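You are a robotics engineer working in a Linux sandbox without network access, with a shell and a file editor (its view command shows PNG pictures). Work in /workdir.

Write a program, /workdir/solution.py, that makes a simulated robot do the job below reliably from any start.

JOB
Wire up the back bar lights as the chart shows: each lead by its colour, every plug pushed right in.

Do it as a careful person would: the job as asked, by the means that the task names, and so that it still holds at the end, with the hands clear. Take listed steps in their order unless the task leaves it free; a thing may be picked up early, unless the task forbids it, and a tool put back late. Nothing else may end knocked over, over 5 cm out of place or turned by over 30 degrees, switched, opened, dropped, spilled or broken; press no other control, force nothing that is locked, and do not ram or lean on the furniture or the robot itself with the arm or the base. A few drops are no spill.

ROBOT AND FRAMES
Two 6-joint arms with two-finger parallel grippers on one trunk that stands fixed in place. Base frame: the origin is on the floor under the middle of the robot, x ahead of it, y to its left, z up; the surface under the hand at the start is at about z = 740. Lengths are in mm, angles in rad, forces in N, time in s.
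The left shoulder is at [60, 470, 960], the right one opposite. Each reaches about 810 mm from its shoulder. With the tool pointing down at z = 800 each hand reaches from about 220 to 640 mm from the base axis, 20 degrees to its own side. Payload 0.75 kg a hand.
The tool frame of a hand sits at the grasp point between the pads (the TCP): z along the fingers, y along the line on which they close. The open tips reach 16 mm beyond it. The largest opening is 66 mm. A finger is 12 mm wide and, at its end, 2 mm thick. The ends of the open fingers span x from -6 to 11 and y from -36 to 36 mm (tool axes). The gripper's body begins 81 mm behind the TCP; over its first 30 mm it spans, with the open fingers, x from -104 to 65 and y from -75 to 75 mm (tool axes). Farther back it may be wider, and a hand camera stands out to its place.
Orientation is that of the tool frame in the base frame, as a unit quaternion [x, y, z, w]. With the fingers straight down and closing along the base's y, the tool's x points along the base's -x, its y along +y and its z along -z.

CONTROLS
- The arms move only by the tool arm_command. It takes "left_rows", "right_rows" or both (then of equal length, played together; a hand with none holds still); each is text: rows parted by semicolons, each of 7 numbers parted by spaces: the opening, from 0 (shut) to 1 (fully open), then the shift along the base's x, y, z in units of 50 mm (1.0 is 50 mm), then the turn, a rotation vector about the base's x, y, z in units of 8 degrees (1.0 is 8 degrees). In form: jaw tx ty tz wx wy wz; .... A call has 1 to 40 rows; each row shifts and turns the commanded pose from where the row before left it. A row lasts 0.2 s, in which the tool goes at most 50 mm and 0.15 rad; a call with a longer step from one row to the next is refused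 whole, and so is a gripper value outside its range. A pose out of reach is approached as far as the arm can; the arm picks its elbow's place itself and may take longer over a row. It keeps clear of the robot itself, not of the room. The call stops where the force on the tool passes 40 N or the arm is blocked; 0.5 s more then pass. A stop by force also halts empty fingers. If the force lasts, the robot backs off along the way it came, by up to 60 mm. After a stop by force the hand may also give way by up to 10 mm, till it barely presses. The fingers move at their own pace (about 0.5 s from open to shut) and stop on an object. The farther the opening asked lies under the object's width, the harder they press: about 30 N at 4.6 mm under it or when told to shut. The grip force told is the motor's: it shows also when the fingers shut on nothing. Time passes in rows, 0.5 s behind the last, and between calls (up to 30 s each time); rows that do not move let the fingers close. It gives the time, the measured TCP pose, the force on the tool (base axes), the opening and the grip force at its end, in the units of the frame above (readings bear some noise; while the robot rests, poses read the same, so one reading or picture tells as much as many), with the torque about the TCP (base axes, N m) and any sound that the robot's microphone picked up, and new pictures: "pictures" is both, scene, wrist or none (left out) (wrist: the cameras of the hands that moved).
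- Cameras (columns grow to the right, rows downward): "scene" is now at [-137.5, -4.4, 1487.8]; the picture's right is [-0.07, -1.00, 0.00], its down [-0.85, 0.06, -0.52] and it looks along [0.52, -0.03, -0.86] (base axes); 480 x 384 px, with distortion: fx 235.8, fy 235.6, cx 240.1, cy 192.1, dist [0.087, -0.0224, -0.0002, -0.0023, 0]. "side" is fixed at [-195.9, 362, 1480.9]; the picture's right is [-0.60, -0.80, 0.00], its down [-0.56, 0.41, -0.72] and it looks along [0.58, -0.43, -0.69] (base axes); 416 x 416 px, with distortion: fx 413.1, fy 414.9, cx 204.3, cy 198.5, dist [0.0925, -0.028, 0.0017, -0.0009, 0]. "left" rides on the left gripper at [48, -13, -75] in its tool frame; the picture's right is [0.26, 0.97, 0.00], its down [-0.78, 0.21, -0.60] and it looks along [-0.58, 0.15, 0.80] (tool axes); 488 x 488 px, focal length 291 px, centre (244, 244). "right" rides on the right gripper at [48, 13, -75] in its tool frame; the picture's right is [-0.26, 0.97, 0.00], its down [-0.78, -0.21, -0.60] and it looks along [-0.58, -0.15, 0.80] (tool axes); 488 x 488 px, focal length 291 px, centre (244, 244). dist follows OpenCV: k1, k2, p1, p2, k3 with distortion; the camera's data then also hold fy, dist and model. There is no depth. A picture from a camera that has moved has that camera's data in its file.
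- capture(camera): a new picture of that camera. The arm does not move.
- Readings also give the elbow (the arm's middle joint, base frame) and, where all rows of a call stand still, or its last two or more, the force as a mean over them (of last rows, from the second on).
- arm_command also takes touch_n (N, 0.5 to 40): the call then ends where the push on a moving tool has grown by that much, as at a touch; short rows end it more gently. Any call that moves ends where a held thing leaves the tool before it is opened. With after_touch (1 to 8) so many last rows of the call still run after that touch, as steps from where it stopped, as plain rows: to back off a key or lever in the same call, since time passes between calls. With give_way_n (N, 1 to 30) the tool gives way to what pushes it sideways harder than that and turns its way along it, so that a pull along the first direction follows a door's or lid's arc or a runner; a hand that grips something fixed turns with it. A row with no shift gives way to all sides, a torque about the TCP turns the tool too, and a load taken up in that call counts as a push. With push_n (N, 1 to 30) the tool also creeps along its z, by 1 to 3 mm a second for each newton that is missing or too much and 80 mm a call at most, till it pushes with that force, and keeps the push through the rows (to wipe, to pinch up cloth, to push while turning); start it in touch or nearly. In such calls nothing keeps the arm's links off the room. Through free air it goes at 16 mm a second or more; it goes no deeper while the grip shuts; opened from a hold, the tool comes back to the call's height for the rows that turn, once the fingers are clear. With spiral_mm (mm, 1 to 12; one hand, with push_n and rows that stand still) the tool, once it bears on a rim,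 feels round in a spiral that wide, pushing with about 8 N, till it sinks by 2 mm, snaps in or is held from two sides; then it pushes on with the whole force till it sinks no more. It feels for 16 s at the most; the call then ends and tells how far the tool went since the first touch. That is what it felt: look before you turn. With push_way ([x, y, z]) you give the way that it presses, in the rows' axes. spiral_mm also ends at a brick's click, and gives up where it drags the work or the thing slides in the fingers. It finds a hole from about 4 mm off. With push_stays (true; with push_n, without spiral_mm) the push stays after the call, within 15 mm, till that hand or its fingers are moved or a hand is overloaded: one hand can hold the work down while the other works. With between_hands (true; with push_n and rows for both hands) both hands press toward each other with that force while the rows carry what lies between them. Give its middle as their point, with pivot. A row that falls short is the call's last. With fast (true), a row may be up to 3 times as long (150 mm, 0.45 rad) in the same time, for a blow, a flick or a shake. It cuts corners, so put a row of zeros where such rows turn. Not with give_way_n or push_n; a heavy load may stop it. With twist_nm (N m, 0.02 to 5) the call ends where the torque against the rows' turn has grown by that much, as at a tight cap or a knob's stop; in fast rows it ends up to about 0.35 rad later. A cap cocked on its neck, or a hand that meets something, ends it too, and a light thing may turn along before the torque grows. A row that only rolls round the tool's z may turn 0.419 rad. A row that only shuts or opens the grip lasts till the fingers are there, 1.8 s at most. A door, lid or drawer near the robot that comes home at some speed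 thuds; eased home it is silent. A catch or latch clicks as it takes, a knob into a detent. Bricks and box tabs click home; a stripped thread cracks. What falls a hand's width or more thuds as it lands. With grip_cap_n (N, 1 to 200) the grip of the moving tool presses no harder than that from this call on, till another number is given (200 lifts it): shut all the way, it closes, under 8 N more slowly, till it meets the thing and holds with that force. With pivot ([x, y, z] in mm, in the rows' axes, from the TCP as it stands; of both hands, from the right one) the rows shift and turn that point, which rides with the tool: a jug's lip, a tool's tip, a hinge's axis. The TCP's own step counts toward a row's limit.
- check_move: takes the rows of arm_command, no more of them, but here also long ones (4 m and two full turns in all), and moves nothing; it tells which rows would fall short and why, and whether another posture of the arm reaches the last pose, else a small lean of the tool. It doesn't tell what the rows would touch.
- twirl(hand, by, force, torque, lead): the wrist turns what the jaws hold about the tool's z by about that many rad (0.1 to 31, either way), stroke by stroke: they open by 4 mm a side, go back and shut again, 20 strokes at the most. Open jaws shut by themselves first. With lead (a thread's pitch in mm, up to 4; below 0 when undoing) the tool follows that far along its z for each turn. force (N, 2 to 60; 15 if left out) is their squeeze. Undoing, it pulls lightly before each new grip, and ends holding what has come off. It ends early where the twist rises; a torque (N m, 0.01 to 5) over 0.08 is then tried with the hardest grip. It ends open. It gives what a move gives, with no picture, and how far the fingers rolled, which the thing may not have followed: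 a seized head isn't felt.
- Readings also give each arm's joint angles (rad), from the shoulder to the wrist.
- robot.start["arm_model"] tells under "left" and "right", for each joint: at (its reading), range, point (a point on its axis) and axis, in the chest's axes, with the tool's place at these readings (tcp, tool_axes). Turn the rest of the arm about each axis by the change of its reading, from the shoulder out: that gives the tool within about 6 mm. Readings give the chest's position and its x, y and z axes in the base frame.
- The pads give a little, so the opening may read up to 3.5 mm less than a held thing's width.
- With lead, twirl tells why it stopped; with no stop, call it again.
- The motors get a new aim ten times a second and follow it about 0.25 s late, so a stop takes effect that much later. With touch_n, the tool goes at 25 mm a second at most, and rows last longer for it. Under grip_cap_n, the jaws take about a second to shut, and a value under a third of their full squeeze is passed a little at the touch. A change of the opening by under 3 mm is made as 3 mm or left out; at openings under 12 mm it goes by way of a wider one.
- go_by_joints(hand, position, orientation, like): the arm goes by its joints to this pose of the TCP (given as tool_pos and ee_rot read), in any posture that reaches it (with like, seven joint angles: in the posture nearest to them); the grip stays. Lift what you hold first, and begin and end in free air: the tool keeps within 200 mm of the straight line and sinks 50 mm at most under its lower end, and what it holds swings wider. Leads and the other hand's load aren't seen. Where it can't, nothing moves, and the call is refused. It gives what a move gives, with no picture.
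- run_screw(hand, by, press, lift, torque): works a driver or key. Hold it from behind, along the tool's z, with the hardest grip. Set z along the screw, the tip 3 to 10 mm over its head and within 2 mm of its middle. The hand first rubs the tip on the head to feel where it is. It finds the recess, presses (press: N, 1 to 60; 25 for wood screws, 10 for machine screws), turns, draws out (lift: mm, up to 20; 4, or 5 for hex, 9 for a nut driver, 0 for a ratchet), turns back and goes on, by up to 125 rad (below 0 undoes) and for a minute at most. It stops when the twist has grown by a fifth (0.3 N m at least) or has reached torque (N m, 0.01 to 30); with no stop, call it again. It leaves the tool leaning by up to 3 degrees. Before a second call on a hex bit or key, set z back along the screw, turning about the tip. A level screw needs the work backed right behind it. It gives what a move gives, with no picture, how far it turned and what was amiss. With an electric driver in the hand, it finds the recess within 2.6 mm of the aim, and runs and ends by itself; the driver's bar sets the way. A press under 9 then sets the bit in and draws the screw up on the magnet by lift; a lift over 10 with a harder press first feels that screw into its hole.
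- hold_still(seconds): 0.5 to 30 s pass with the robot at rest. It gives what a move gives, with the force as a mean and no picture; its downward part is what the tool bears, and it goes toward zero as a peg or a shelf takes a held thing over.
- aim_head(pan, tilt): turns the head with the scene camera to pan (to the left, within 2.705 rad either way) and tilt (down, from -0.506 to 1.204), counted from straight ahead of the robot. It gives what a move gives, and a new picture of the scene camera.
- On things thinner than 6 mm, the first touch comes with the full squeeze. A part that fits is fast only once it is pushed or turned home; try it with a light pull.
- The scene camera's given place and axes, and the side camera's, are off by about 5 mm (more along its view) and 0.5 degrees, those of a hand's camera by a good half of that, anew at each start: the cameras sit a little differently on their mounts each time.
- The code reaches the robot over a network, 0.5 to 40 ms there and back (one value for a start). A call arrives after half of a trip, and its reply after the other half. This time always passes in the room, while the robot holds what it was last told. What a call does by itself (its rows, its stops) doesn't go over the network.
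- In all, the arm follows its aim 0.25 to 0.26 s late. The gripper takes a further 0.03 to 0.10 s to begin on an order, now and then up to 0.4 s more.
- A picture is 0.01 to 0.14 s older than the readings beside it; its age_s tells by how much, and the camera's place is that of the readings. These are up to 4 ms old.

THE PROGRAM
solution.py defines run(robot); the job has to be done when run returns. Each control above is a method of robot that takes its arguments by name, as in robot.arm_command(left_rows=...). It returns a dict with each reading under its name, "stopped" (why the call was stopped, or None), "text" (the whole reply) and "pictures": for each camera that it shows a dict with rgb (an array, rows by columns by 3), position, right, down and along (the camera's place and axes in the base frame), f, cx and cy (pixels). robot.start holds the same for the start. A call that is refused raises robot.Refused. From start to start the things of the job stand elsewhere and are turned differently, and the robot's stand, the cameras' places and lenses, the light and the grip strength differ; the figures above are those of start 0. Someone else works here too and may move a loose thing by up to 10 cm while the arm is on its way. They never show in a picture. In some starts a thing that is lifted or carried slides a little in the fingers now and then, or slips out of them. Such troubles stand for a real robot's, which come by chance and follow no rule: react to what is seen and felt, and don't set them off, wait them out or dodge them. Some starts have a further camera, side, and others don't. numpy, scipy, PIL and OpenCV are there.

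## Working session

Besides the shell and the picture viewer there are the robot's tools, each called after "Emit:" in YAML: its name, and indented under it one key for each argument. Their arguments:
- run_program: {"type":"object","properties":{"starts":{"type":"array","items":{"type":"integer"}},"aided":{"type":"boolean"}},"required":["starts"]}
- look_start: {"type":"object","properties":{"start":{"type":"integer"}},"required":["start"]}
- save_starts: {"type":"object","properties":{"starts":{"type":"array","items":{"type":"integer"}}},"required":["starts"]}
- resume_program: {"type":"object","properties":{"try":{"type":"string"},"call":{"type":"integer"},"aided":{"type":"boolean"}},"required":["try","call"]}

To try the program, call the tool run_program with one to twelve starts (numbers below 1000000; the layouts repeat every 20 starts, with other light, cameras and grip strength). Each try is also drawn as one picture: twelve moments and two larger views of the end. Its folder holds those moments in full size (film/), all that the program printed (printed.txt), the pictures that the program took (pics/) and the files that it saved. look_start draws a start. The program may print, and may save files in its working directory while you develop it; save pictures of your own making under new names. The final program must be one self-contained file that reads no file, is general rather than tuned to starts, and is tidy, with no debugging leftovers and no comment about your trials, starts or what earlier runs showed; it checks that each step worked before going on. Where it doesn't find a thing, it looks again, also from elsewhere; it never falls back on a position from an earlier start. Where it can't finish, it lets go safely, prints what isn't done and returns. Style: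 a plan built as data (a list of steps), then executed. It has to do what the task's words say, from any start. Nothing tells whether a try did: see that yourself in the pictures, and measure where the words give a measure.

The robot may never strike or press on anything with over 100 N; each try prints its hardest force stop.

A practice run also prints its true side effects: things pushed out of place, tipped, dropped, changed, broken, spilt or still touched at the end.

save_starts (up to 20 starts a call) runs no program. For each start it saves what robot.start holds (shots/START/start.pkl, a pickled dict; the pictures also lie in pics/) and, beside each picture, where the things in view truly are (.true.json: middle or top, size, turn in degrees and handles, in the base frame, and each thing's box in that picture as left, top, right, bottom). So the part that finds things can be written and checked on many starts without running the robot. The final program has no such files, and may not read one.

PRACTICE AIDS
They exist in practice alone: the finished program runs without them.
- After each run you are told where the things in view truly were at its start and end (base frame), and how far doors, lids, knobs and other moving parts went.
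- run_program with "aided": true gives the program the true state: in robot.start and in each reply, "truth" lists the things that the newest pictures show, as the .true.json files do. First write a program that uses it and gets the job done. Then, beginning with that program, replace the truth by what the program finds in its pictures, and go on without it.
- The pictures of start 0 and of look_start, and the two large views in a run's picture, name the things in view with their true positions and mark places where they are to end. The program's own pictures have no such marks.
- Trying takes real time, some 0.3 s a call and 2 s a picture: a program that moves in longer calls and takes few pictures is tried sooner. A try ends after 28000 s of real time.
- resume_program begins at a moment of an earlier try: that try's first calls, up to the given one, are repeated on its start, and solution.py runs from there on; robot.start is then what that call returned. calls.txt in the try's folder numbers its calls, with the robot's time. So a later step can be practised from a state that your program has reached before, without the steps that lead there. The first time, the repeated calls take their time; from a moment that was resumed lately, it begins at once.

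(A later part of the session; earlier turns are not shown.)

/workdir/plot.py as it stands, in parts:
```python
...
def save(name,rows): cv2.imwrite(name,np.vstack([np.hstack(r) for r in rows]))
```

View /tmp/end313.png

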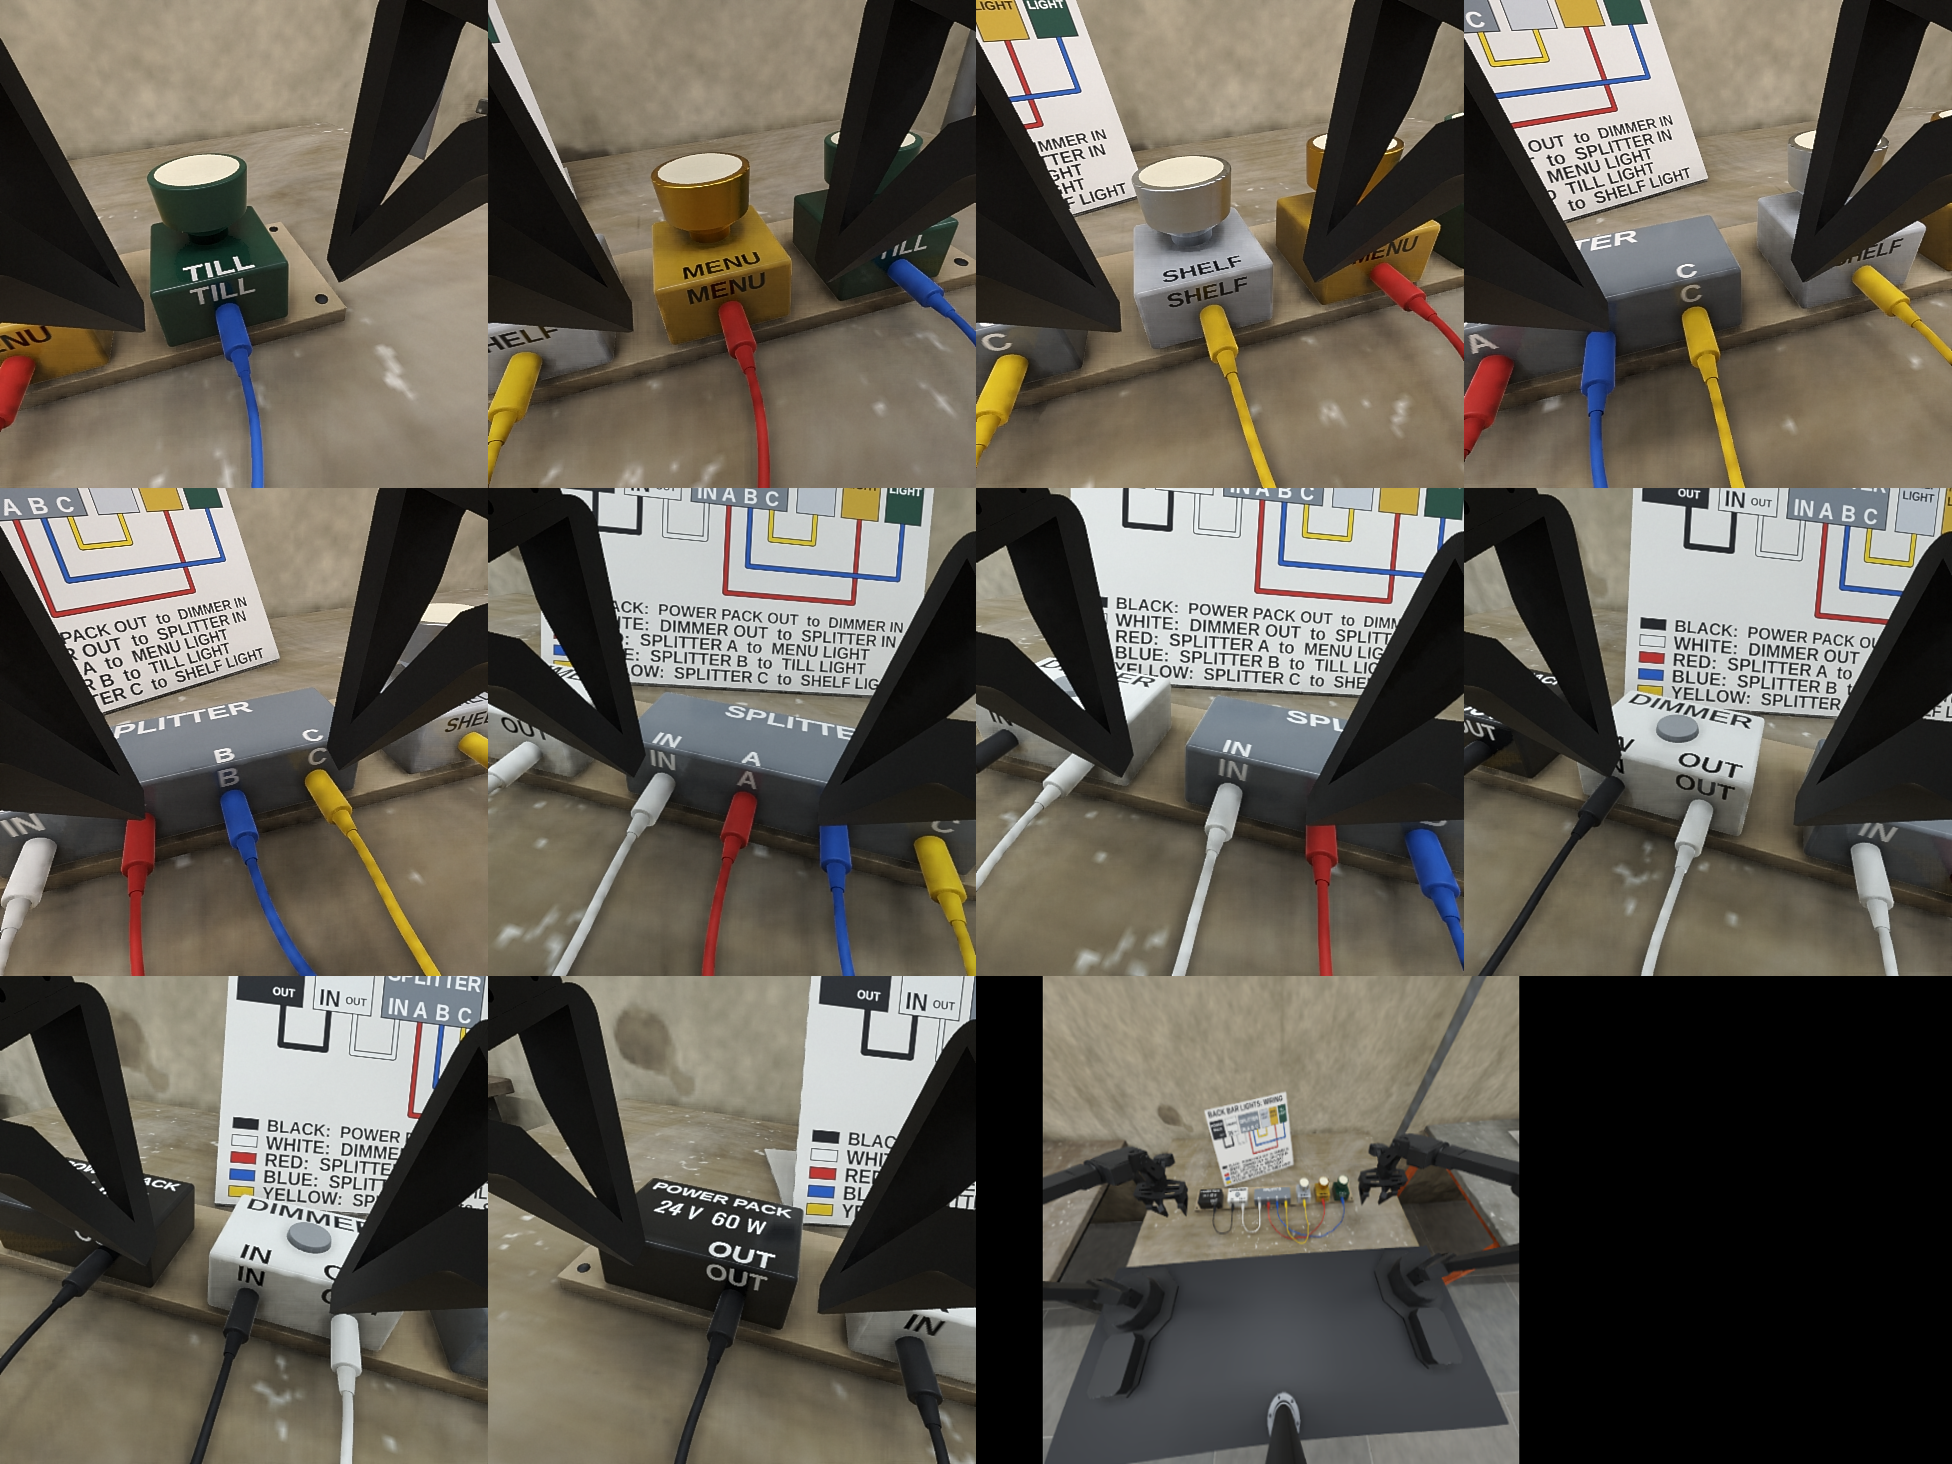

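Emit:
run_program:
  starts: [400,422,443,464,488,509,532,554,578,599]

```text
start 400: the program ran to its end; ended at 659 s after 324 calls; force stops 1, the hardest at 40 N; side effects: none; picture: runs/026_start400/film.png
truly, at the start (base frame, mm): black lead middle [349.0, 128.0, 743.0]; black plug middle [351.0, 265.0, 746.0], turned -1.0 degrees; black plug middle [349.0, -8.0, 746.0], turned 0.0 degrees; white lead middle [394.0, -218.0, 743.0]; white plug middle [383.0, -81.0, 746.0], turned 4.0 degrees; white plug middle [406.0, -354.0, 746.0], turned 5.0 degrees; red lead middle [357.0, -103.0, 743.0]; red plug middle [398.0, 131.0, 746.0], turned -15.0 degrees; red plug middle [316.0, -336.0, 746.0], turned -6.0 degrees; blue lead middle [270.0, 21.0, 743.0]; blue plug middle [224.0, 273.0, 746.0], turned -142.0 degrees; blue plug middle [257.0, -227.0, 746.0], turned -25.0 degrees; yellow lead middle [289.0, 74.0, 743.0]; yellow plug middle [279.0, 271.0, 746.0], turned -177.0 degrees; yellow plug middle [286.0, -122.0, 747.0], turned 176.0 degrees
truly, at the end (base frame, mm): black lead middle [358.0, 264.0, 762.0]; black plug middle [432.0, 310.0, 770.0], turned 90.0 degrees; black plug middle [432.0, 221.0, 770.0], turned -90.0 degrees; white lead middle [358.0, 124.0, 760.0]; white plug middle [431.0, 169.0, 769.0], turned 97.0 degrees; white plug middle [432.0, 84.0, 770.0], turned -113.0 degrees; red lead middle [331.0, -103.0, 752.0]; red plug middle [432.0, 38.0, 770.0], turned -130.0 degrees; red plug middle [432.0, -250.0, 770.0], turned 93.0 degrees; blue lead middle [328.0, -179.0, 754.0]; blue plug middle [431.0, -8.0, 771.0], turned -80.0 degrees; blue plug middle [432.0, -350.0, 770.0], turned 92.0 degrees; yellow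 lead middle [329.0, -101.0, 756.0]; yellow plug middle [432.0, -150.0, 770.0], turned 91.0 degrees
Every plug is right in.

start 422: the program ran to its end; ended at 610 s after 309 calls; force stops 0; side effects: none; picture: runs/026_start422/film.png
truly, at the start (base frame, mm): black lead middle [376.0, 231.0, 743.0]; black plug middle [381.0, 368.0, 746.0], turned -2.0 degrees; black plug middle [372.0, 94.0, 746.0], turned -1.0 degrees; white lead middle [290.0, -161.0, 743.0]; white plug middle [290.0, -24.0, 746.0], turned 0.0 degrees; white plug middle [291.0, -297.0, 746.0], turned 1.0 degrees; red lead middle [373.0, -9.0, 743.0]; red plug middle [408.0, 222.0, 746.0], turned -135.0 degrees; red plug middle [338.0, -240.0, 746.0], turned 170.0 degrees; blue lead middle [353.0, 104.0, 743.0]; blue plug middle [324.0, 358.0, 746.0], turned 8.0 degrees; blue plug middle [395.0, -148.0, 746.0], turned 6.0 degrees; yellow lead middle [232.0, 45.0, 743.0]; yellow plug middle [249.0, 241.0, 746.0], turned -179.0 degrees; yellow plug middle [216.0, -151.0, 746.0], turned 26.0 degrees; wiring chart middle [675.0, 167.0, 873.0], turned -88.0 degrees
truly, at the end (base frame, mm): black lead middle [358.0, 313.0, 761.0]; black plug middle [432.0, 360.0, 770.0], turned -91.0 degrees; black plug middle [432.0, 271.0, 770.0], turned -150.0 degrees; white lead middle [358.0, 174.0, 761.0]; white plug middle [432.0, 219.0, 770.0], turned 95.0 degrees; white plug middle [432.0, 134.0, 770.0], turned 92.0 degrees; red lead middle [329.0, -53.0, 753.0]; red plug middle [432.0, 88.0, 770.0], turned 91.0 degrees; red plug middle [432.0, -200.0, 770.0], turned -92.0 degrees; blue lead middle [328.0, -131.0, 755.0]; blue plug middle [432.0, 42.0, 770.0], turned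 90.0 degrees; blue plug middle [432.0, -300.0, 770.0], turned 91.0 degrees; yellow lead middle [329.0, -58.0, 755.0]; yellow plug middle [432.0, -4.0, 770.0], turned 91.0 degrees; yellow plug middle [432.0, -100.0, 770.0], turned 91.0 degrees; wiring chart middle [675.0, 167.0, 873.0], turned -88.0 degrees
Every plug is right in.

start 443: the program ran to its end; ended at 699 s after 340 calls; force stops 2, the hardest at 40 N; side effects: none; picture: runs/026_start443/film.png
truly, at the start (base frame, mm): black lead middle [448.0, 214.0, 743.0]; black plug middle [446.0, 351.0, 747.0], turned -1.0 degrees; black plug middle [450.0, 77.0, 747.0], turned 1.0 degrees; white lead middle [462.0, -274.0, 743.0]; white plug middle [476.0, -138.0, 746.0], turned 169.0 degrees; white plug middle [464.0, -410.0, 746.0], turned -175.0 degrees; red lead middle [411.0, 11.0, 747.0]; red plug middle [439.0, 232.0, 747.0], turned -163.0 degrees; red plug middle [364.0, -213.0, 747.0], turned -178.0 degrees; blue lead middle [414.0, 55.0, 743.0]; blue plug middle [383.0, 309.0, 746.0], turned -173.0 degrees; blue plug middle [403.0, -198.0, 746.0], turned 163.0 degrees; yellow lead middle [360.0, 87.0, 744.0]; yellow plug middle [348.0, 282.0, 746.0], turned -175.0 degrees; yellow plug middle [408.0, -99.0, 747.0], turned -136.0 degrees; wiring chart middle [734.0, 124.0, 873.0], turned -85.0 degrees
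truly, at the end (base frame, mm): black lead middle [408.0, 263.0, 764.0]; black plug middle [482.0, 310.0, 771.0], turned 70.0 degrees; black plug middle [482.0, 221.0, 770.0], turned 77.0 degrees; white lead middle [408.0, 124.0, 761.0]; white plug middle [482.0, 169.0, 769.0], turned -93.0 degrees; white plug middle [482.0, 84.0, 770.0], turned 91.0 degrees; red lead middle [381.0, -117.0, 753.0]; red plug middle [482.0, 38.0, 771.0], turned 83.0 degrees; red plug middle [481.0, -250.0, 770.0], turned 122.0 degrees; blue lead middle [384.0, -169.0, 753.0]; blue plug middle [482.0, -8.0, 770.0], turned -94.0 degrees; blue plug middle [482.0, -350.0, 770.0], turned 95.0 degrees; yellow lead middle [379.0, -100.0, 755.0]; yellow plug middle [481.0, -54.0, 770.0], turned 89.0 degrees; yellow plug middle [481.0, -150.0, 770.0], turned 91.0 degrees
Every plug is right in.

start 464: the program ran to its end; ended at 722 s after 348 calls; force stops 0; side effects: none; picture: runs/026_start464/film.png
truly, at the start (base frame, mm): black lead middle [364.0, 193.0, 744.0]; black plug middle [392.0, 327.0, 746.0], turned -10.0 degrees; black plug middle [340.0, 58.0, 746.0], turned -11.0 degrees; white lead middle [334.0, -179.0, 745.0]; white plug middle [397.0, -58.0, 747.0], turned -28.0 degrees; white plug middle [285.0, -307.0, 746.0], turned -20.0 degrees; red lead middle [358.0, 98.0, 743.0]; red plug middle [327.0, 333.0, 746.0], turned 7.0 degrees; red plug middle [389.0, -137.0, 746.0], turned 8.0 degrees; blue lead middle [312.0, 132.0, 743.0]; blue plug middle [291.0, 388.0, 746.0], turned -163.0 degrees; blue plug middle [334.0, -124.0, 746.0], turned 16.0 degrees; yellow lead middle [222.0, 151.0, 743.0]; yellow plug middle [237.0, 347.0, 746.0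], turned -178.0 degrees; yellow plug middle [208.0, -45.0, 746.0], turned 27.0 degrees; wiring chart middle [727.0, -2.0, 873.0], turned -83.0 degrees
truly, at the end (base frame, mm): black lead middle [359.0, 313.0, 763.0]; black plug middle [432.0, 360.0, 770.0], turned -89.0 degrees; black plug middle [432.0, 271.0, 770.0], turned 90.0 degrees; white lead middle [358.0, 174.0, 762.0]; white plug middle [432.0, 219.0, 770.0], turned 90.0 degrees; white plug middle [432.0, 134.0, 770.0], turned 91.0 degrees; red lead middle [333.0, -67.0, 753.0]; red plug middle [432.0, 88.0, 771.0], turned -77.0 degrees; red plug middle [432.0, -200.0, 770.0], turned 94.0 degrees; blue lead middle [331.0, -122.0, 753.0]; blue plug middle [432.0, 42.0, 770.0], turned 86.0 degrees; blue plug middle [432.0, -300.0, 770.0], turned 92.0 degrees; yellow lead middle [329.0, -58.0, 756.0]; yellow plug middle [432.0, -4.0, 770.0], turned 96.0 degrees; yellow plug middle [432.0, -100.0, 770.0], turned 91.0 degrees
Every plug is right in.

start 488: the program ran to its end; ended at 677 s after 335 calls; force stops 0; side effects: none; picture: runs/026_start488/film.png
truly, at the start (base frame, mm): black lead middle [280.0, 161.0, 745.0]; black plug middle [317.0, 292.0, 746.0], turned 170.0 degrees; black plug middle [218.0, 40.0, 750.0], turned 144.0 degrees; white lead middle [332.0, -241.0, 743.0]; white plug middle [366.0, -108.0, 746.0], turned -14.0 degrees; white plug middle [296.0, -373.0, 746.0], turned -15.0 degrees; red lead middle [330.0, 80.0, 744.0]; red plug middle [382.0, 305.0, 746.0], turned -6.0 degrees; red plug middle [330.0, -140.0, 746.0], turned 29.0 degrees; blue lead middle [345.0, 32.0, 743.0]; blue plug middle [284.0, 282.0, 746.0], turned -167.0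 degrees; blue plug middle [408.0, -217.0, 746.0], turned -167.0 degrees; yellow lead middle [213.0, -28.0, 743.0]; yellow plug middle [213.0, 168.0, 746.0], turned -169.0 degrees; yellow plug middle [212.0, -225.0, 746.0], turned 21.0 degrees
truly, at the end (base frame, mm): black lead middle [358.0, 263.0, 763.0]; black plug middle [432.0, 310.0, 771.0], turned -53.0 degrees; black plug middle [432.0, 221.0, 770.0], turned -90.0 degrees; white lead middle [358.0, 125.0, 761.0]; white plug middle [432.0, 169.0, 770.0], turned 92.0 degrees; white plug middle [432.0, 84.0, 770.0], turned 107.0 degrees; red lead middle [332.0, -112.0, 753.0]; red plug middle [432.0, 38.0, 770.0], turned 91.0 degrees; red plug middle [431.0, -250.0, 770.0], turned 116.0 degrees; blue lead middle [331.0, -171.0, 754.0]; blue plug middle [432.0, -8.0, 770.0], turned -90.0 degrees; blue plug middle [431.0, -350.0, 770.0], turned 88.0 degrees; yellow lead middle [328.0, -107.0, 757.0]; yellow plug middle [432.0, -54.0, 770.0], turned 90.0 degrees; yellow plug middle [431.0, -150.0, 770.0], turned -90.0 degrees
Every plug is right in.

start 509: the program ran to its end; ended at 667 s after 328 calls; force stops 0; side effects: none; picture: runs/026_start509/film.png
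truly, at the start (base frame, mm): black lead middle [505.0, 282.0, 743.0]; black plug middle [512.0, 418.0, 746.0], turned -3.0 degrees; black plug middle [500.0, 145.0, 746.0], turned -2.0 degrees; white lead middle [472.0, -235.0, 743.0]; white plug middle [500.0, -101.0, 746.0], turned -12.0 degrees; white plug middle [445.0, -369.0, 746.0], turned -11.0 degrees; red lead middle [426.0, 95.0, 744.0]; red plug middle [414.0, 332.0, 746.0], turned -178.0 degrees; red plug middle [446.0, -141.0, 747.0], turned -156.0 degrees; blue lead middle [459.0, 12.0, 743.0]; blue plug middle [516.0, 262.0, 747.0], turned 70.0 degrees; blue plug middle [409.0, -240.0, 746.0], turned 7.0 degrees; yellow lead middle [330.0, 40.0, 743.0]; yellow plug middle [325.0, 236.0, 746.0], turned -173.0 degrees; yellow plug middle [335.0, -157.0, 746.0], turned 32.0 degrees
truly, at the end (base frame, mm): black lead middle [458.0, 264.0, 761.0]; black plug middle [532.0, 310.0, 770.0], turned 95.0 degrees; black plug middle [532.0, 221.0, 770.0], turned -99.0 degrees; white lead middle [458.0, 125.0, 760.0]; white plug middle [532.0, 169.0, 769.0], turned 97.0 degrees; white plug middle [532.0, 84.0, 770.0], turned 96.0 degrees; red lead middle [429.0, -109.0, 757.0]; red plug middle [532.0, 39.0, 770.0], turned 87.0 degrees; red plug middle [532.0, -250.0, 770.0], turned 98.0 degrees; blue lead middle [429.0, -181.0, 751.0]; blue plug middle [531.0, -9.0, 770.0], turned -93.0 degrees; blue plug middle [532.0, -350.0, 770.0], turned 172.0 degrees; yellow lead middle [429.0, -103.0, 754.0]; yellow plug middle [531.0, -54.0, 769.0], turned 100.0 degrees; yellow plug middle [532.0, -150.0, 770.0], turned -105.0 degrees
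Every plug is right in.

start 532: the program ran to its end; ended at 745 s after 365 calls; force stops 1, the hardest at 42 N; side effects: none; picture: runs/026_start532/film.png
truly, at the start (base frame, mm): black lead middle [352.0, 146.0, 743.0]; black plug middle [316.0, 278.0, 746.0], turned 15.0 degrees; black plug middle [389.0, 15.0, 746.0], turned 16.0 degrees; white lead middle [446.0, -212.0, 743.0]; white plug middle [454.0, -75.0, 746.0], turned -4.0 degrees; white plug middle [439.0, -348.0, 746.0], turned -2.0 degrees; red lead middle [367.0, -138.0, 745.0]; red plug middle [407.0, 92.0, 747.0], turned -23.0 degrees; red plug middle [362.0, -374.0, 746.0], turned -1.0 degrees; blue lead middle [424.0, -2.0, 743.0]; blue plug middle [462.0, 252.0, 746.0], turned 178.0 degrees; blue plug middle [385.0, -256.0, 746.0], turned 3.0 degrees; yellow lead middle [298.0, -114.0, 743.0]; yellow plug middle [291.0, 83.0, 746.0], turned -172.0 degrees; yellow plug middle [306.0, -311.0, 746.0], turned 33.0 degrees
truly, at the end (base frame, mm): black lead middle [408.0, 213.0, 761.0]; black plug middle [482.0, 260.0, 770.0], turned 114.0 degrees; black plug middle [482.0, 171.0, 770.0], turned 98.0 degrees; white lead middle [408.0, 74.0, 760.0]; white plug middle [482.0, 119.0, 769.0], turned -94.0 degrees; white plug middle [482.0, 34.0, 770.0], turned 91.0 degrees; red lead middle [379.0, -146.0, 754.0]; red plug middle [482.0, -12.0, 770.0], turned 92.0 degrees; red plug middle [481.0, -300.0, 770.0], turned 91.0 degrees; blue lead middle [382.0, -230.0, 751.0]; blue plug middle [482.0, -58.0, 770.0], turned 97.0 degrees; blue plug middle [481.0, -400.0, 770.0], turned 91.0 degrees; yellow lead middle [378.0, -155.0, 759.0]; yellow plug middle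 [482.0, -104.0, 770.0], turned 92.0 degrees; yellow plug middle [482.0, -200.0, 770.0], turned 118.0 degrees
Every plug is right in.

start 554: the program ran to its end; ended at 709 s after 349 calls; force stops 0; side effects: none; picture: runs/026_start554/film.png
truly, at the start (base frame, mm): black lead middle [331.0, 228.0, 743.0]; black plug middle [308.0, 363.0, 746.0], turned 9.0 degrees; black plug middle [355.0, 94.0, 746.0], turned 11.0 degrees; white lead middle [375.0, -203.0, 743.0]; white plug middle [383.0, -66.0, 746.0], turned -4.0 degrees; white plug middle [368.0, -339.0, 746.0], turned -2.0 degrees; red lead middle [355.0, -77.0, 743.0]; red plug middle [399.0, 156.0, 746.0], turned -14.0 degrees; red plug middle [312.0, -310.0, 746.0], turned -8.0 degrees; blue lead middle [247.0, -59.0, 743.0]; blue plug middle [272.0, 196.0, 746.0], turned -173.0 degrees; blue plug middle [222.0, -315.0, 746.0], turned 8.0 degrees; yellow lead middle [229.0, 65.0, 743.0]; yellow plug middle [235.0, 262.0, 746.0], turned -180.0 degrees; yellow plug middle [195.0, -127.0, 746.0], turned 160.0 degrees
truly, at the end (base frame, mm): black lead middle [358.0, 263.0, 763.0]; black plug middle [432.0, 310.0, 770.0], turned -82.0 degrees; black plug middle [431.0, 221.0, 770.0], turned -48.0 degrees; white lead middle [358.0, 124.0, 760.0]; white plug middle [432.0, 169.0, 769.0], turned 98.0 degrees; white plug middle [432.0, 84.0, 770.0], turned 99.0 degrees; red lead middle [329.0, -105.0, 754.0]; red plug middle [431.0, 38.0, 771.0], turned 72.0 degrees; red plug middle [432.0, -250.0, 770.0], turned 87.0 degrees; blue lead middle [327.0, -180.0, 756.0]; blue plug middle [432.0, -8.0, 770.0], turned 93.0 degrees; blue plug middle [431.0, -350.0,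 770.0], turned 84.0 degrees; yellow lead middle [329.0, -107.0, 755.0]; yellow plug middle [432.0, -54.0, 770.0], turned 91.0 degrees; yellow plug middle [431.0, -150.0, 770.0], turned 91.0 degrees
Every plug is right in.

start 578: the program ran to its end; ended at 693 s after 338 calls; force stops 0; side effects: none; picture: runs/026_start578/film.png
truly, at the start (base frame, mm): black lead middle [391.0, 85.0, 743.0]; black plug middle [378.0, 221.0, 746.0], turned -174.0 degrees; black plug middle [402.0, -52.0, 746.0], turned -176.0 degrees; white lead middle [367.0, -109.0, 746.0]; white plug middle [391.0, 25.0, 750.0], turned -13.0 degrees; white plug middle [362.0, -245.0, 746.0], turned 0.0 degrees; red lead middle [357.0, 80.0, 743.0]; red plug middle [331.0, 315.0, 746.0], turned 6.0 degrees; red plug middle [385.0, -154.0, 746.0], turned 2.0 degrees; blue lead middle [317.0, 84.0, 743.0]; blue plug middle [295.0, 340.0, 746.0], turned -164.0 degrees; blue plug middle [338.0, -171.0, 746.0], turned 16.0 degrees; yellow lead middle [246.0, -9.0, 743.0]; yellow plug middle [243.0, 187.0, 746.0], turned -173.0 degrees; yellow plug middle [248.0, -206.0, 746.0], turned 32.0 degrees; wiring chart middle [713.0, -6.0, 873.0], turned -100.0 degrees
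truly, at the end (base frame, mm): black lead middle [358.0, 263.0, 761.0]; black plug middle [432.0, 310.0, 770.0], turned 88.0 degrees; black plug middle [432.0, 221.0, 770.0], turned -98.0 degrees; white lead middle [358.0, 124.0, 761.0]; white plug middle [432.0, 169.0, 770.0], turned -87.0 degrees; white plug middle [431.0, 84.0, 769.0], turned 94.0 degrees; red lead middle [331.0, -115.0, 753.0]; red plug middle [432.0, 38.0, 770.0], turned -86.0 degrees; red plug middle [432.0, -250.0, 770.0], turned 92.0 degrees; blue lead middle [334.0, -156.0, 754.0]; blue plug middle [432.0, -8.0, 770.0], turned -91.0 degrees; blue plug middle [431.0, -350.0, 770.0], turned 92.0 degrees; yellow lead middle [328.0, -104.0, 758.0]; yellow plug middle [432.0, -54.0, 770.0], turned 90.0 degrees; yellow plug middle [432.0, -150.0, 770.0], turned -91.0 degrees
Every plug is right in.

start 599: the program ran to its end; ended at 667 s after 326 calls; force stops 0; side effects: none; picture: runs/026_start599/film.png
truly, at the start (base frame, mm): black lead middle [379.0, 233.0, 743.0]; black plug middle [410.0, 367.0, 746.0], turned -13.0 degrees; black plug middle [345.0, 101.0, 746.0], turned -17.0 degrees; white lead middle [365.0, -116.0, 745.0]; white plug middle [346.0, 20.0, 746.0], turned -171.0 degrees; white plug middle [372.0, -252.0, 746.0], turned -178.0 degrees; red lead middle [371.0, 94.0, 744.0]; red plug middle [315.0, 324.0, 746.0], turned 11.0 degrees; red plug middle [427.0, -136.0, 746.0], turned 5.0 degrees; blue lead middle [375.0, -63.0, 743.0]; blue plug middle [390.0, 190.0, 746.0], turned 7.0 degrees; blue plug middle [341.0, -316.0, 746.0], turned -5.0 degrees; yellow lead middle [236.0, 67.0, 743.0]; yellow plug middle [264.0, 262.0, 746.0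], turned 177.0 degrees; yellow plug middle [208.0, -127.0, 746.0], turned 23.0 degrees
truly, at the end (base frame, mm): black lead middle [358.0, 264.0, 761.0]; black plug middle [432.0, 310.0, 770.0], turned 97.0 degrees; black plug middle [432.0, 221.0, 770.0], turned -94.0 degrees; white lead middle [357.0, 129.0, 769.0]; white plug middle [432.0, 169.0, 770.0], turned -92.0 degrees; white plug middle [432.0, 84.0, 770.0], turned 88.0 degrees; red lead middle [330.0, -104.0, 756.0]; red plug middle [432.0, 38.0, 770.0], turned -90.0 degrees; red plug middle [432.0, -250.0, 770.0], turned 82.0 degrees; blue lead middle [329.0, -180.0, 752.0]; blue plug middle [432.0, -8.0, 770.0], turned 79.0 degrees; blue plug middle [431.0, -350.0, 770.0], turned 87.0 degrees; yellow lead middle [328.0, -106.0, 756.0]; yellow plug middle [431.0, -54.0, 770.0], turned 88.0 degrees; yellow plug middle [431.0, -150.0, 770.0], turned -87.0 degrees
Every plug is right in.
```

```bash
cd /workdir; md5sum solution.py runs/026_start400/solution.py; for s in 400 422 443 464 488 509 532 554 578 599; do echo "== $s: $(cat runs/026_start$s/printed.txt | tr '\n' '|')  calls: $(wc -l < runs/026_start$s/calls.txt)"; done; grep -il "stop" runs/026_start*/calls.txt; python3 -c "
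from PIL import Image
import glob
fs=sorted(glob.glob('runs/026_start400/pics/*.png'))[-10:]
print(fs)
W=Image.new('RGB',(488*4,488*3))
for i,k in enumerate(fs):
    W.paste(Image.open(k).convert('RGB').rotate(180),((i%4)*488,(i//4)*488))
W.paste(Image.open(sorted(glob.glob('runs/026_start400/film/*.png'))[-1]).convert('RGB').resize((610,488)),(976,976))
W.save('/tmp/end400.png')
"
```

```text
806bba499f0fd49083acad155fe09eef  solution.py
806bba499f0fd49083acad155fe09eef  runs/026_start400/solution.py
== 400: Every plug is right in.|  calls: 324
== 422: Every plug is right in.|  calls: 309
== 443: Every plug is right in.|  calls: 340
== 464: Every plug is right in.|  calls: 348
== 488: Every plug is right in.|  calls: 335
== 509: Every plug is right in.|  calls: 328
== 532: Every plug is right in.|  calls: 365
== 554: Every plug is right in.|  calls: 349
== 578: Every plug is right in.|  calls: 338
== 599: Every plug is right in.|  calls: 326
['runs/026_start400/pics/360_right.png', 'runs/026_start400/pics/361_right.png', 'runs/026_start400/pics/362_right.png', 'runs/026_start400/pics/363_right.png', 'runs/026_start400/pics/364_right.png', 'runs/026_start400/pics/366_left.png', 'runs/026_start400/pics/367_left.png', 'runs/026_start400/pics/368_left.png', 'runs/026_start400/pics/369_left.png', 'runs/026_start400/pics/370_left.png']
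```

View /tmp/end400.png

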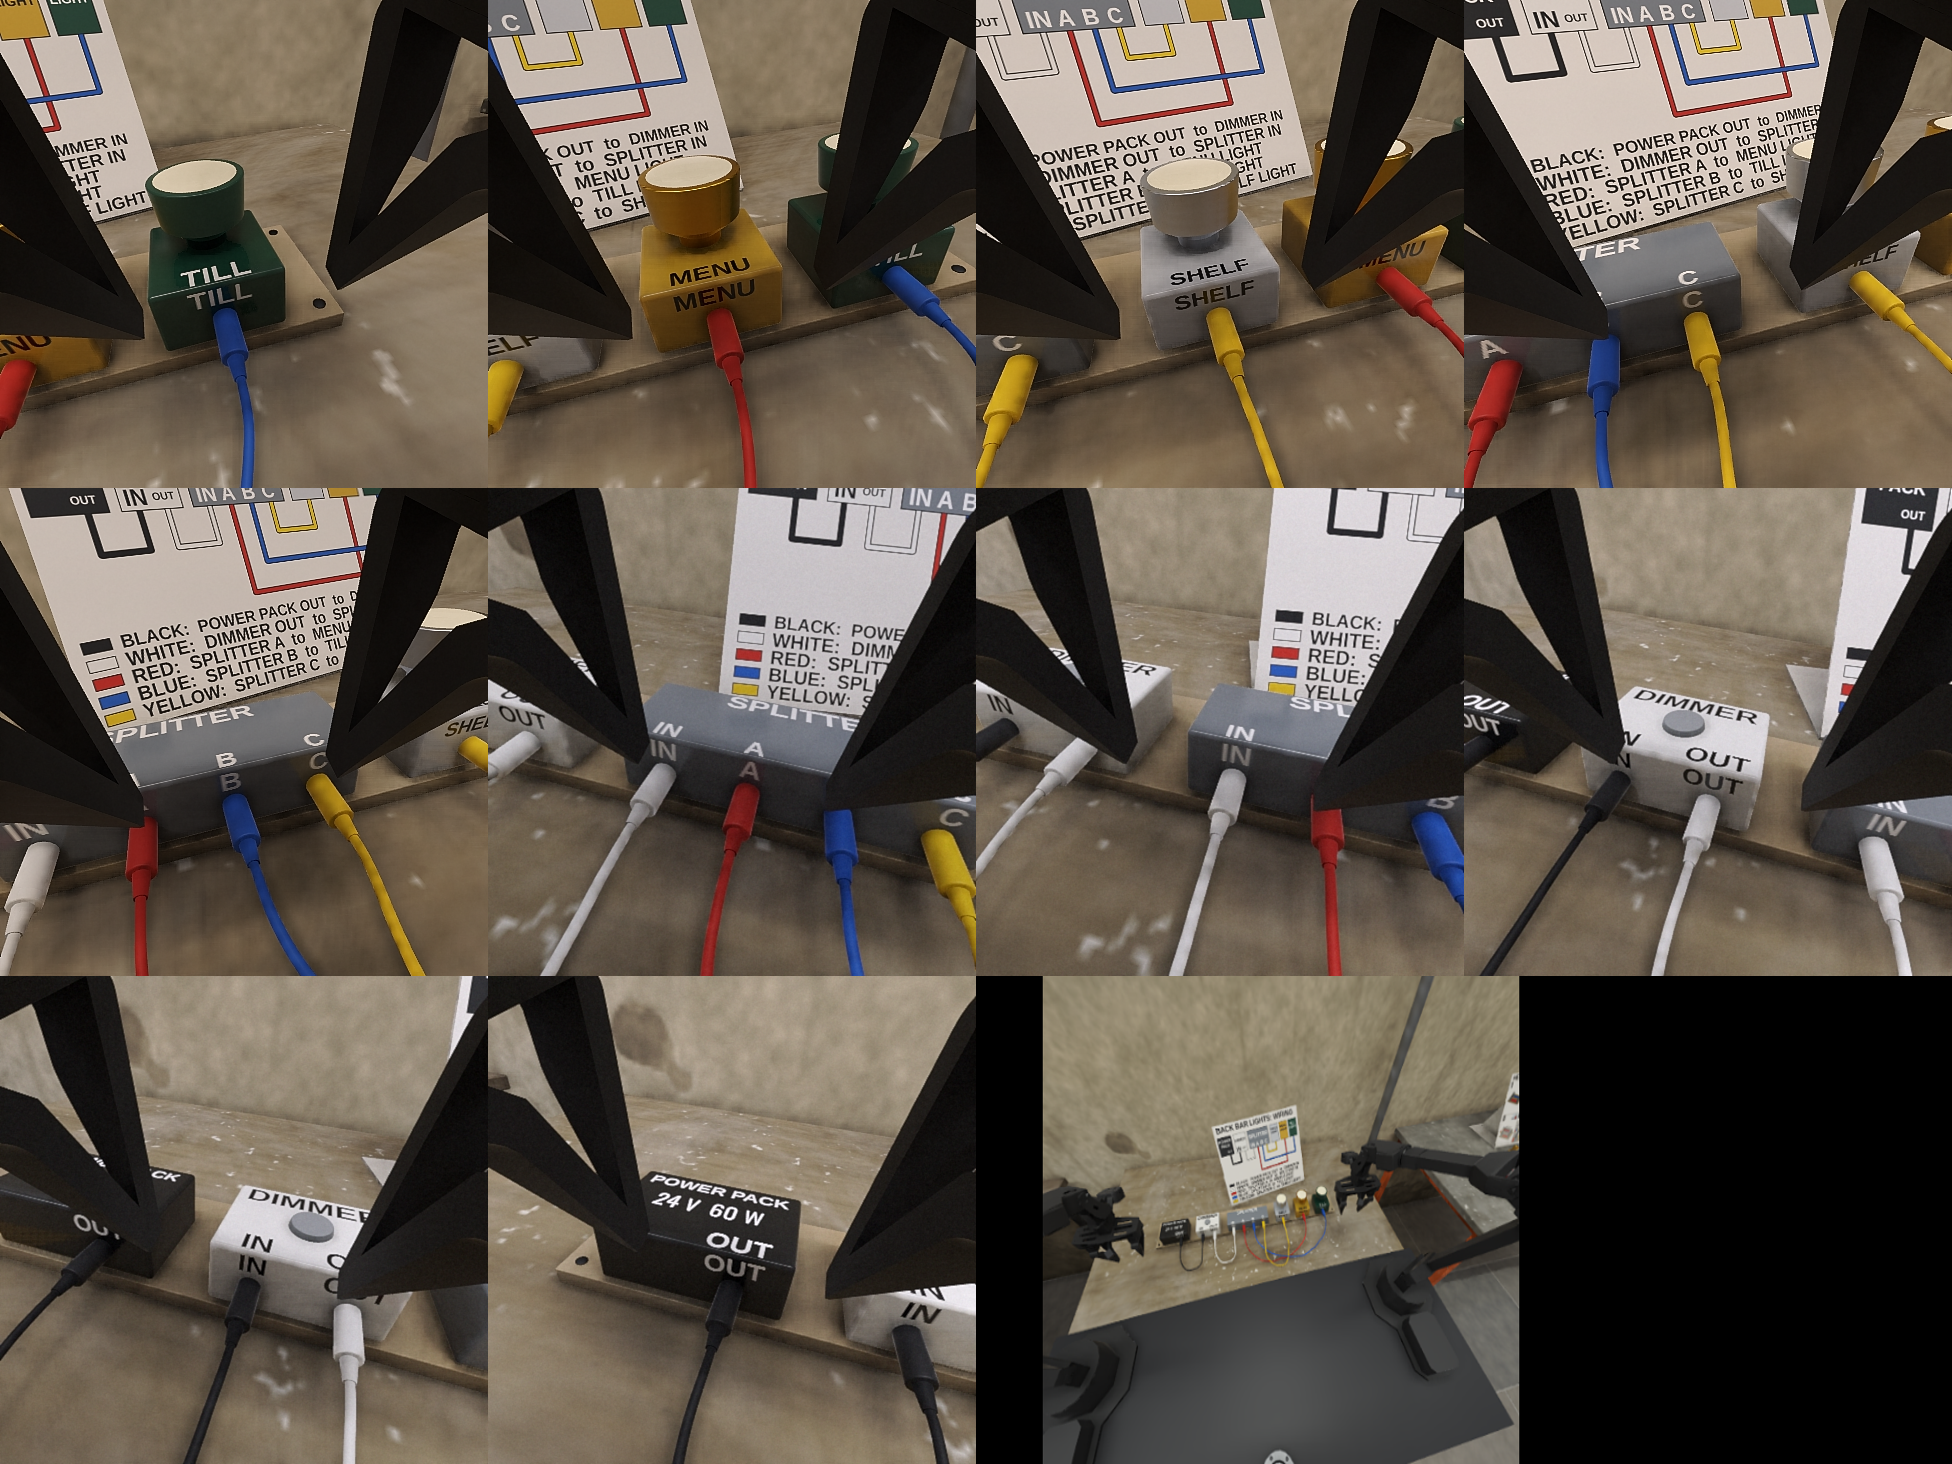

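```bash
cd /workdir; grep -n "^def \|^class \|^    def " solution.py | sed -n 1,200p; sed -n '/^def run(/,$p' solution.py; cat runs/026_start532/pics/$(ls runs/026_start532/pics | grep json | sed -n 40p)
```

```text
23:def turn(vector):
28:def turn_vector(matrix):
32:def unit(vector):
36:def wrap(angle):
40:def distance(a, b):
44:def heading(yaw):
48:class Pose:
51:    def __init__(self, p, R=None):
55:    def __mul__(self, other):
58:    def inverse(self):
61:    def outer(self, points):
64:    def inner(self, points):
67:    def shifted(self, shift):
70:    def twist_to(self, other):
73:    def is_near(self, other, shift, angle):
77:def tool_axes(yaw, pitch=0.0, roll=0.0):
83:class Chain:
89:    def __init__(self, start, hand):
102:    def forward(self, q):
114:    def solve(self, pose):
127:    def reading(self, reply, hand):
135:    def pressing(self, q, force):
140:    def give(self, q, force):
145:    def weight_torques(self, q):
159:class View:
162:    def __init__(self, picture):
172:    def project(self, points, pose=None):
184:    def derivative(self, points):
191:    def hide(self, corners, pose=None):
200:    def sample(self, points, image=None):
208:def grid(origin, across, down, columns, rows):
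214:def box(xs, ys, zs):
302:def lettering(text):
316:def shifted_correlation(image, valid, pattern):
319:    def correlate(a, b):
334:def peak_of(score):
339:    def between(a, b, c):
345:class Mark:
350:    def __init__(self, name, face, y, height, pattern):
358:    def label(cls, device, face, text, y, height, width, size):
367:    def socket(cls, name):
373:    def find(self, view, grey, board, reach):
411:def opponent(rgb):
417:def find_board(view):
453:def finger_points(points, side, width):
457:def edge_offsets(image, pixels, normals, reach):
471:class Calibration:
484:    def __init__(self, chains, board):
498:    def value(self, hand, name):
503:    def board(self):
507:    def mount(self, hand):
513:    def gains(self, hand, q):
519:    def joint_errors(self, hand, q):
522:    def tool(self, hand, q):
526:    def linearise(self, view, hand, q, points):
543:    def fit(self, prior, measure, rounds):
555:    def see_fingers(self, view, hand, width):
595:    def move_on(self, hand, q):
605:    def match(self, view, hand, q, prior):
632:    def see_board(self, view, hand, q):
653:    def hide_fingers(self, view, hand, width):
667:def lathe(*rings):
680:def plug_pose(middle, yaw):
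684:def seat(board, socket, gap=0.0):
689:def yaw_of(pose):
693:def lead_evidence(view, table):
698:    def blur(image):
721:class Silhouette:
724:    def __init__(self, view, evidence, guess, reach):
735:    def draw(self, pose, *parts):
743:    def covered(self, pose):
748:    def fit(self, guess, freedoms, stiffness):
761:    def shares(self, pose):
767:class Outline:
772:    def __init__(self, view):
787:    def edges(self, pose):
803:    def scores(self, pose, shifts):
813:    def fit(self, guess, shifts, pitches, oddness):
825:    def in_hand(self, guess):
834:    def in_socket(self, home):
845:def fit_lying(view, evidence, guess):
853:def plug_patterns():
869:def find_plugs(view, evidence, centre, reach):
892:def on_table(board, points, margin):
897:def hide_board(view, board):
902:def table_colour(view, board):
908:def other_leads(view, evidence, colour):
924:class Scene:
927:    def __init__(self, colour, board, plugged):
932:    def add(self, view, evidence, centre, reach):
941:    def note(self, found):
949:    def forget(self, plug):
952:    def own(self, points):
962:    def crowded(self, points):
971:    def overhead(self, pose):
978:    def last_seen(self, origin):
991:    def follow_cord(self, plug, length):
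1022:class Trouble(Exception):
1026:def finger_skins(width):
1030:def obstacles():
1043:class Surroundings:
1046:    def __init__(self, calibration):
1049:    def clearance(self, points):
1059:def between(first, last, shift=40.0, angle=0.12):
1067:def stroke(target, way, length):
1073:def row_text(rows):
1077:class Arm:
1080:    def __init__(self, hand, surroundings, start):
1088:    def read(self, reply):
1094:    def tool(self):
1098:    def reading(self):
1102:    def holds_something(self):
1105:    def reading_for(self, pose):
1111:    def slack(self, pose):
1117:    def may_reach(self, points):
1121:    def room(self, pose, width=None):
1128:    def stance(self, pose):
1136:    def sweep(self, stances):
1146:    def route(self, target, height):
1164:    def rows(self, poses):
1168:    def steps(self, last, commands):
1176:    def row(self, shift, twist):
1179:    def rest(self, count):
1189:class Rig:
1192:    def __init__(self, robot):
1205:    def board(self):
1209:    def hears_snap(self):
1212:    def board_from_afar(self):
1222:    def send(self, rows, look=False, **options):
1239:    def move(self, paths, look=False):
1248:    def set_fingers(self, arm, opening):
1256:    def view(self, arm):
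1273:    def evidence(self, arm, view):
1280:    def table_view(self, arm):
1288:    def others(self, arm):
1291:    def parking(self, arm):
1294:    def park(self, *arms):
1299:    def look_from(self, arm, pose, height=TRAVEL_Z):
1307:    def calibrate(self):
1333:    def survey(self, colour, near_y, offset):
1352:    def gap_in(self, arm, view, socket, colour):
1362:    def is_home(self, socket, gap):
1366:    def inspect(self, socket, colour):
1386:def gripping(spot, axes, opening):
1394:def plain_grip(plug, pitch):
1398:def rolled(plug, roll):
1402:def plain_hold(pitch):
1407:def tail_hold(pitch):
1414:def way_in(arm, board, socket, held):
1425:def ways_in(rig, socket):
1432:class Spot:
1436:    def __init__(self, scene, plug, pose, behind, leniency):
1452:def spots_of(scene, plug, score, leniency):
1459:class Grip:
1463:    def __init__(self, arm, spot, pitch, roll, turned, ways):
1476:    def strain(self):
1486:    def held(self, tool):
1495:def best_grip(arms, spots, ways, bias):
1513:def resting_place(arm, scene, takers, dislike):
1545:class Handling:
1552:    def __init__(self, rig, colour, side, near_y, ways):
1559:    def carry_out(self):
1572:    def candidates(self):
1591:    def find(self):
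1611:    def bias(self, grip):
1614:    def spots(self, plug, score):
1617:    def choose(self, ranked):
1625:    def close_in(self, grip):
1651:    def take(self, grip):
1667:    def lay_down(self, arm, place):
1676:    def release(self, arm, way, look=False):
1681:    def let_go(self):
1692:class SetAside(Handling):
1695:    def __init__(self, rig, colour, lane):
1699:    def bias(self, grip):
1702:    def attempt(self):
1717:class PlugIn(Handling):
1720:    def __init__(self, rig, colour, socket):
1731:    def attempt(self):
1762:    def hoist(self, arm):
1768:    def distrust(self, arm):
1771:    def dislike(self, places, yaw):
1793:    def posed(self, gap):
1796:    def at(self, arm, gap):
1800:    def has_way_in(self, arm):
1806:    def check_hold(self, arm):
1818:    def line_up(self, arm):
1840:    def press(self, arm, rows):
1847:    def push(self, arm):
1875:    def waggle_in(self, arm):
1886:    def leave(self, arm):
1891:    def settle(self, gap):
1898:    def press_home(self, gap):
1936:def make_plan():
1949:def check_all(rig):
1957:def wire_up(rig):
1971:def run(robot):
def run(robot):
    rig = None
    try:
        rig = Rig(robot)
        wire_up(rig)
    except Trouble as trouble:
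        print(f"Stopped: {trouble}.")
    plugged = rig.surroundings.plugged if rig else {}
    if rig:
        with suppress(Trouble):
            rig.park(*rig.arms.values())
    undone = [f"{colour} lead into {socket}" for colour, ends in CHART.items() for socket in ends
              if socket not in plugged]
    print("Not done: " + "; ".join(undone) if undone else "Every plug is right in.")
{"position": [351.6, -274.5, 854.4], "right": [0.2629, 0.9627, -0.0638], "down": [0.6183, -0.1173, 0.7771], "along": [0.7406, -0.2439, -0.6261], "f": 290.8, "cx": 244.0, "cy": 244.0, "age_s": 0.055}
```

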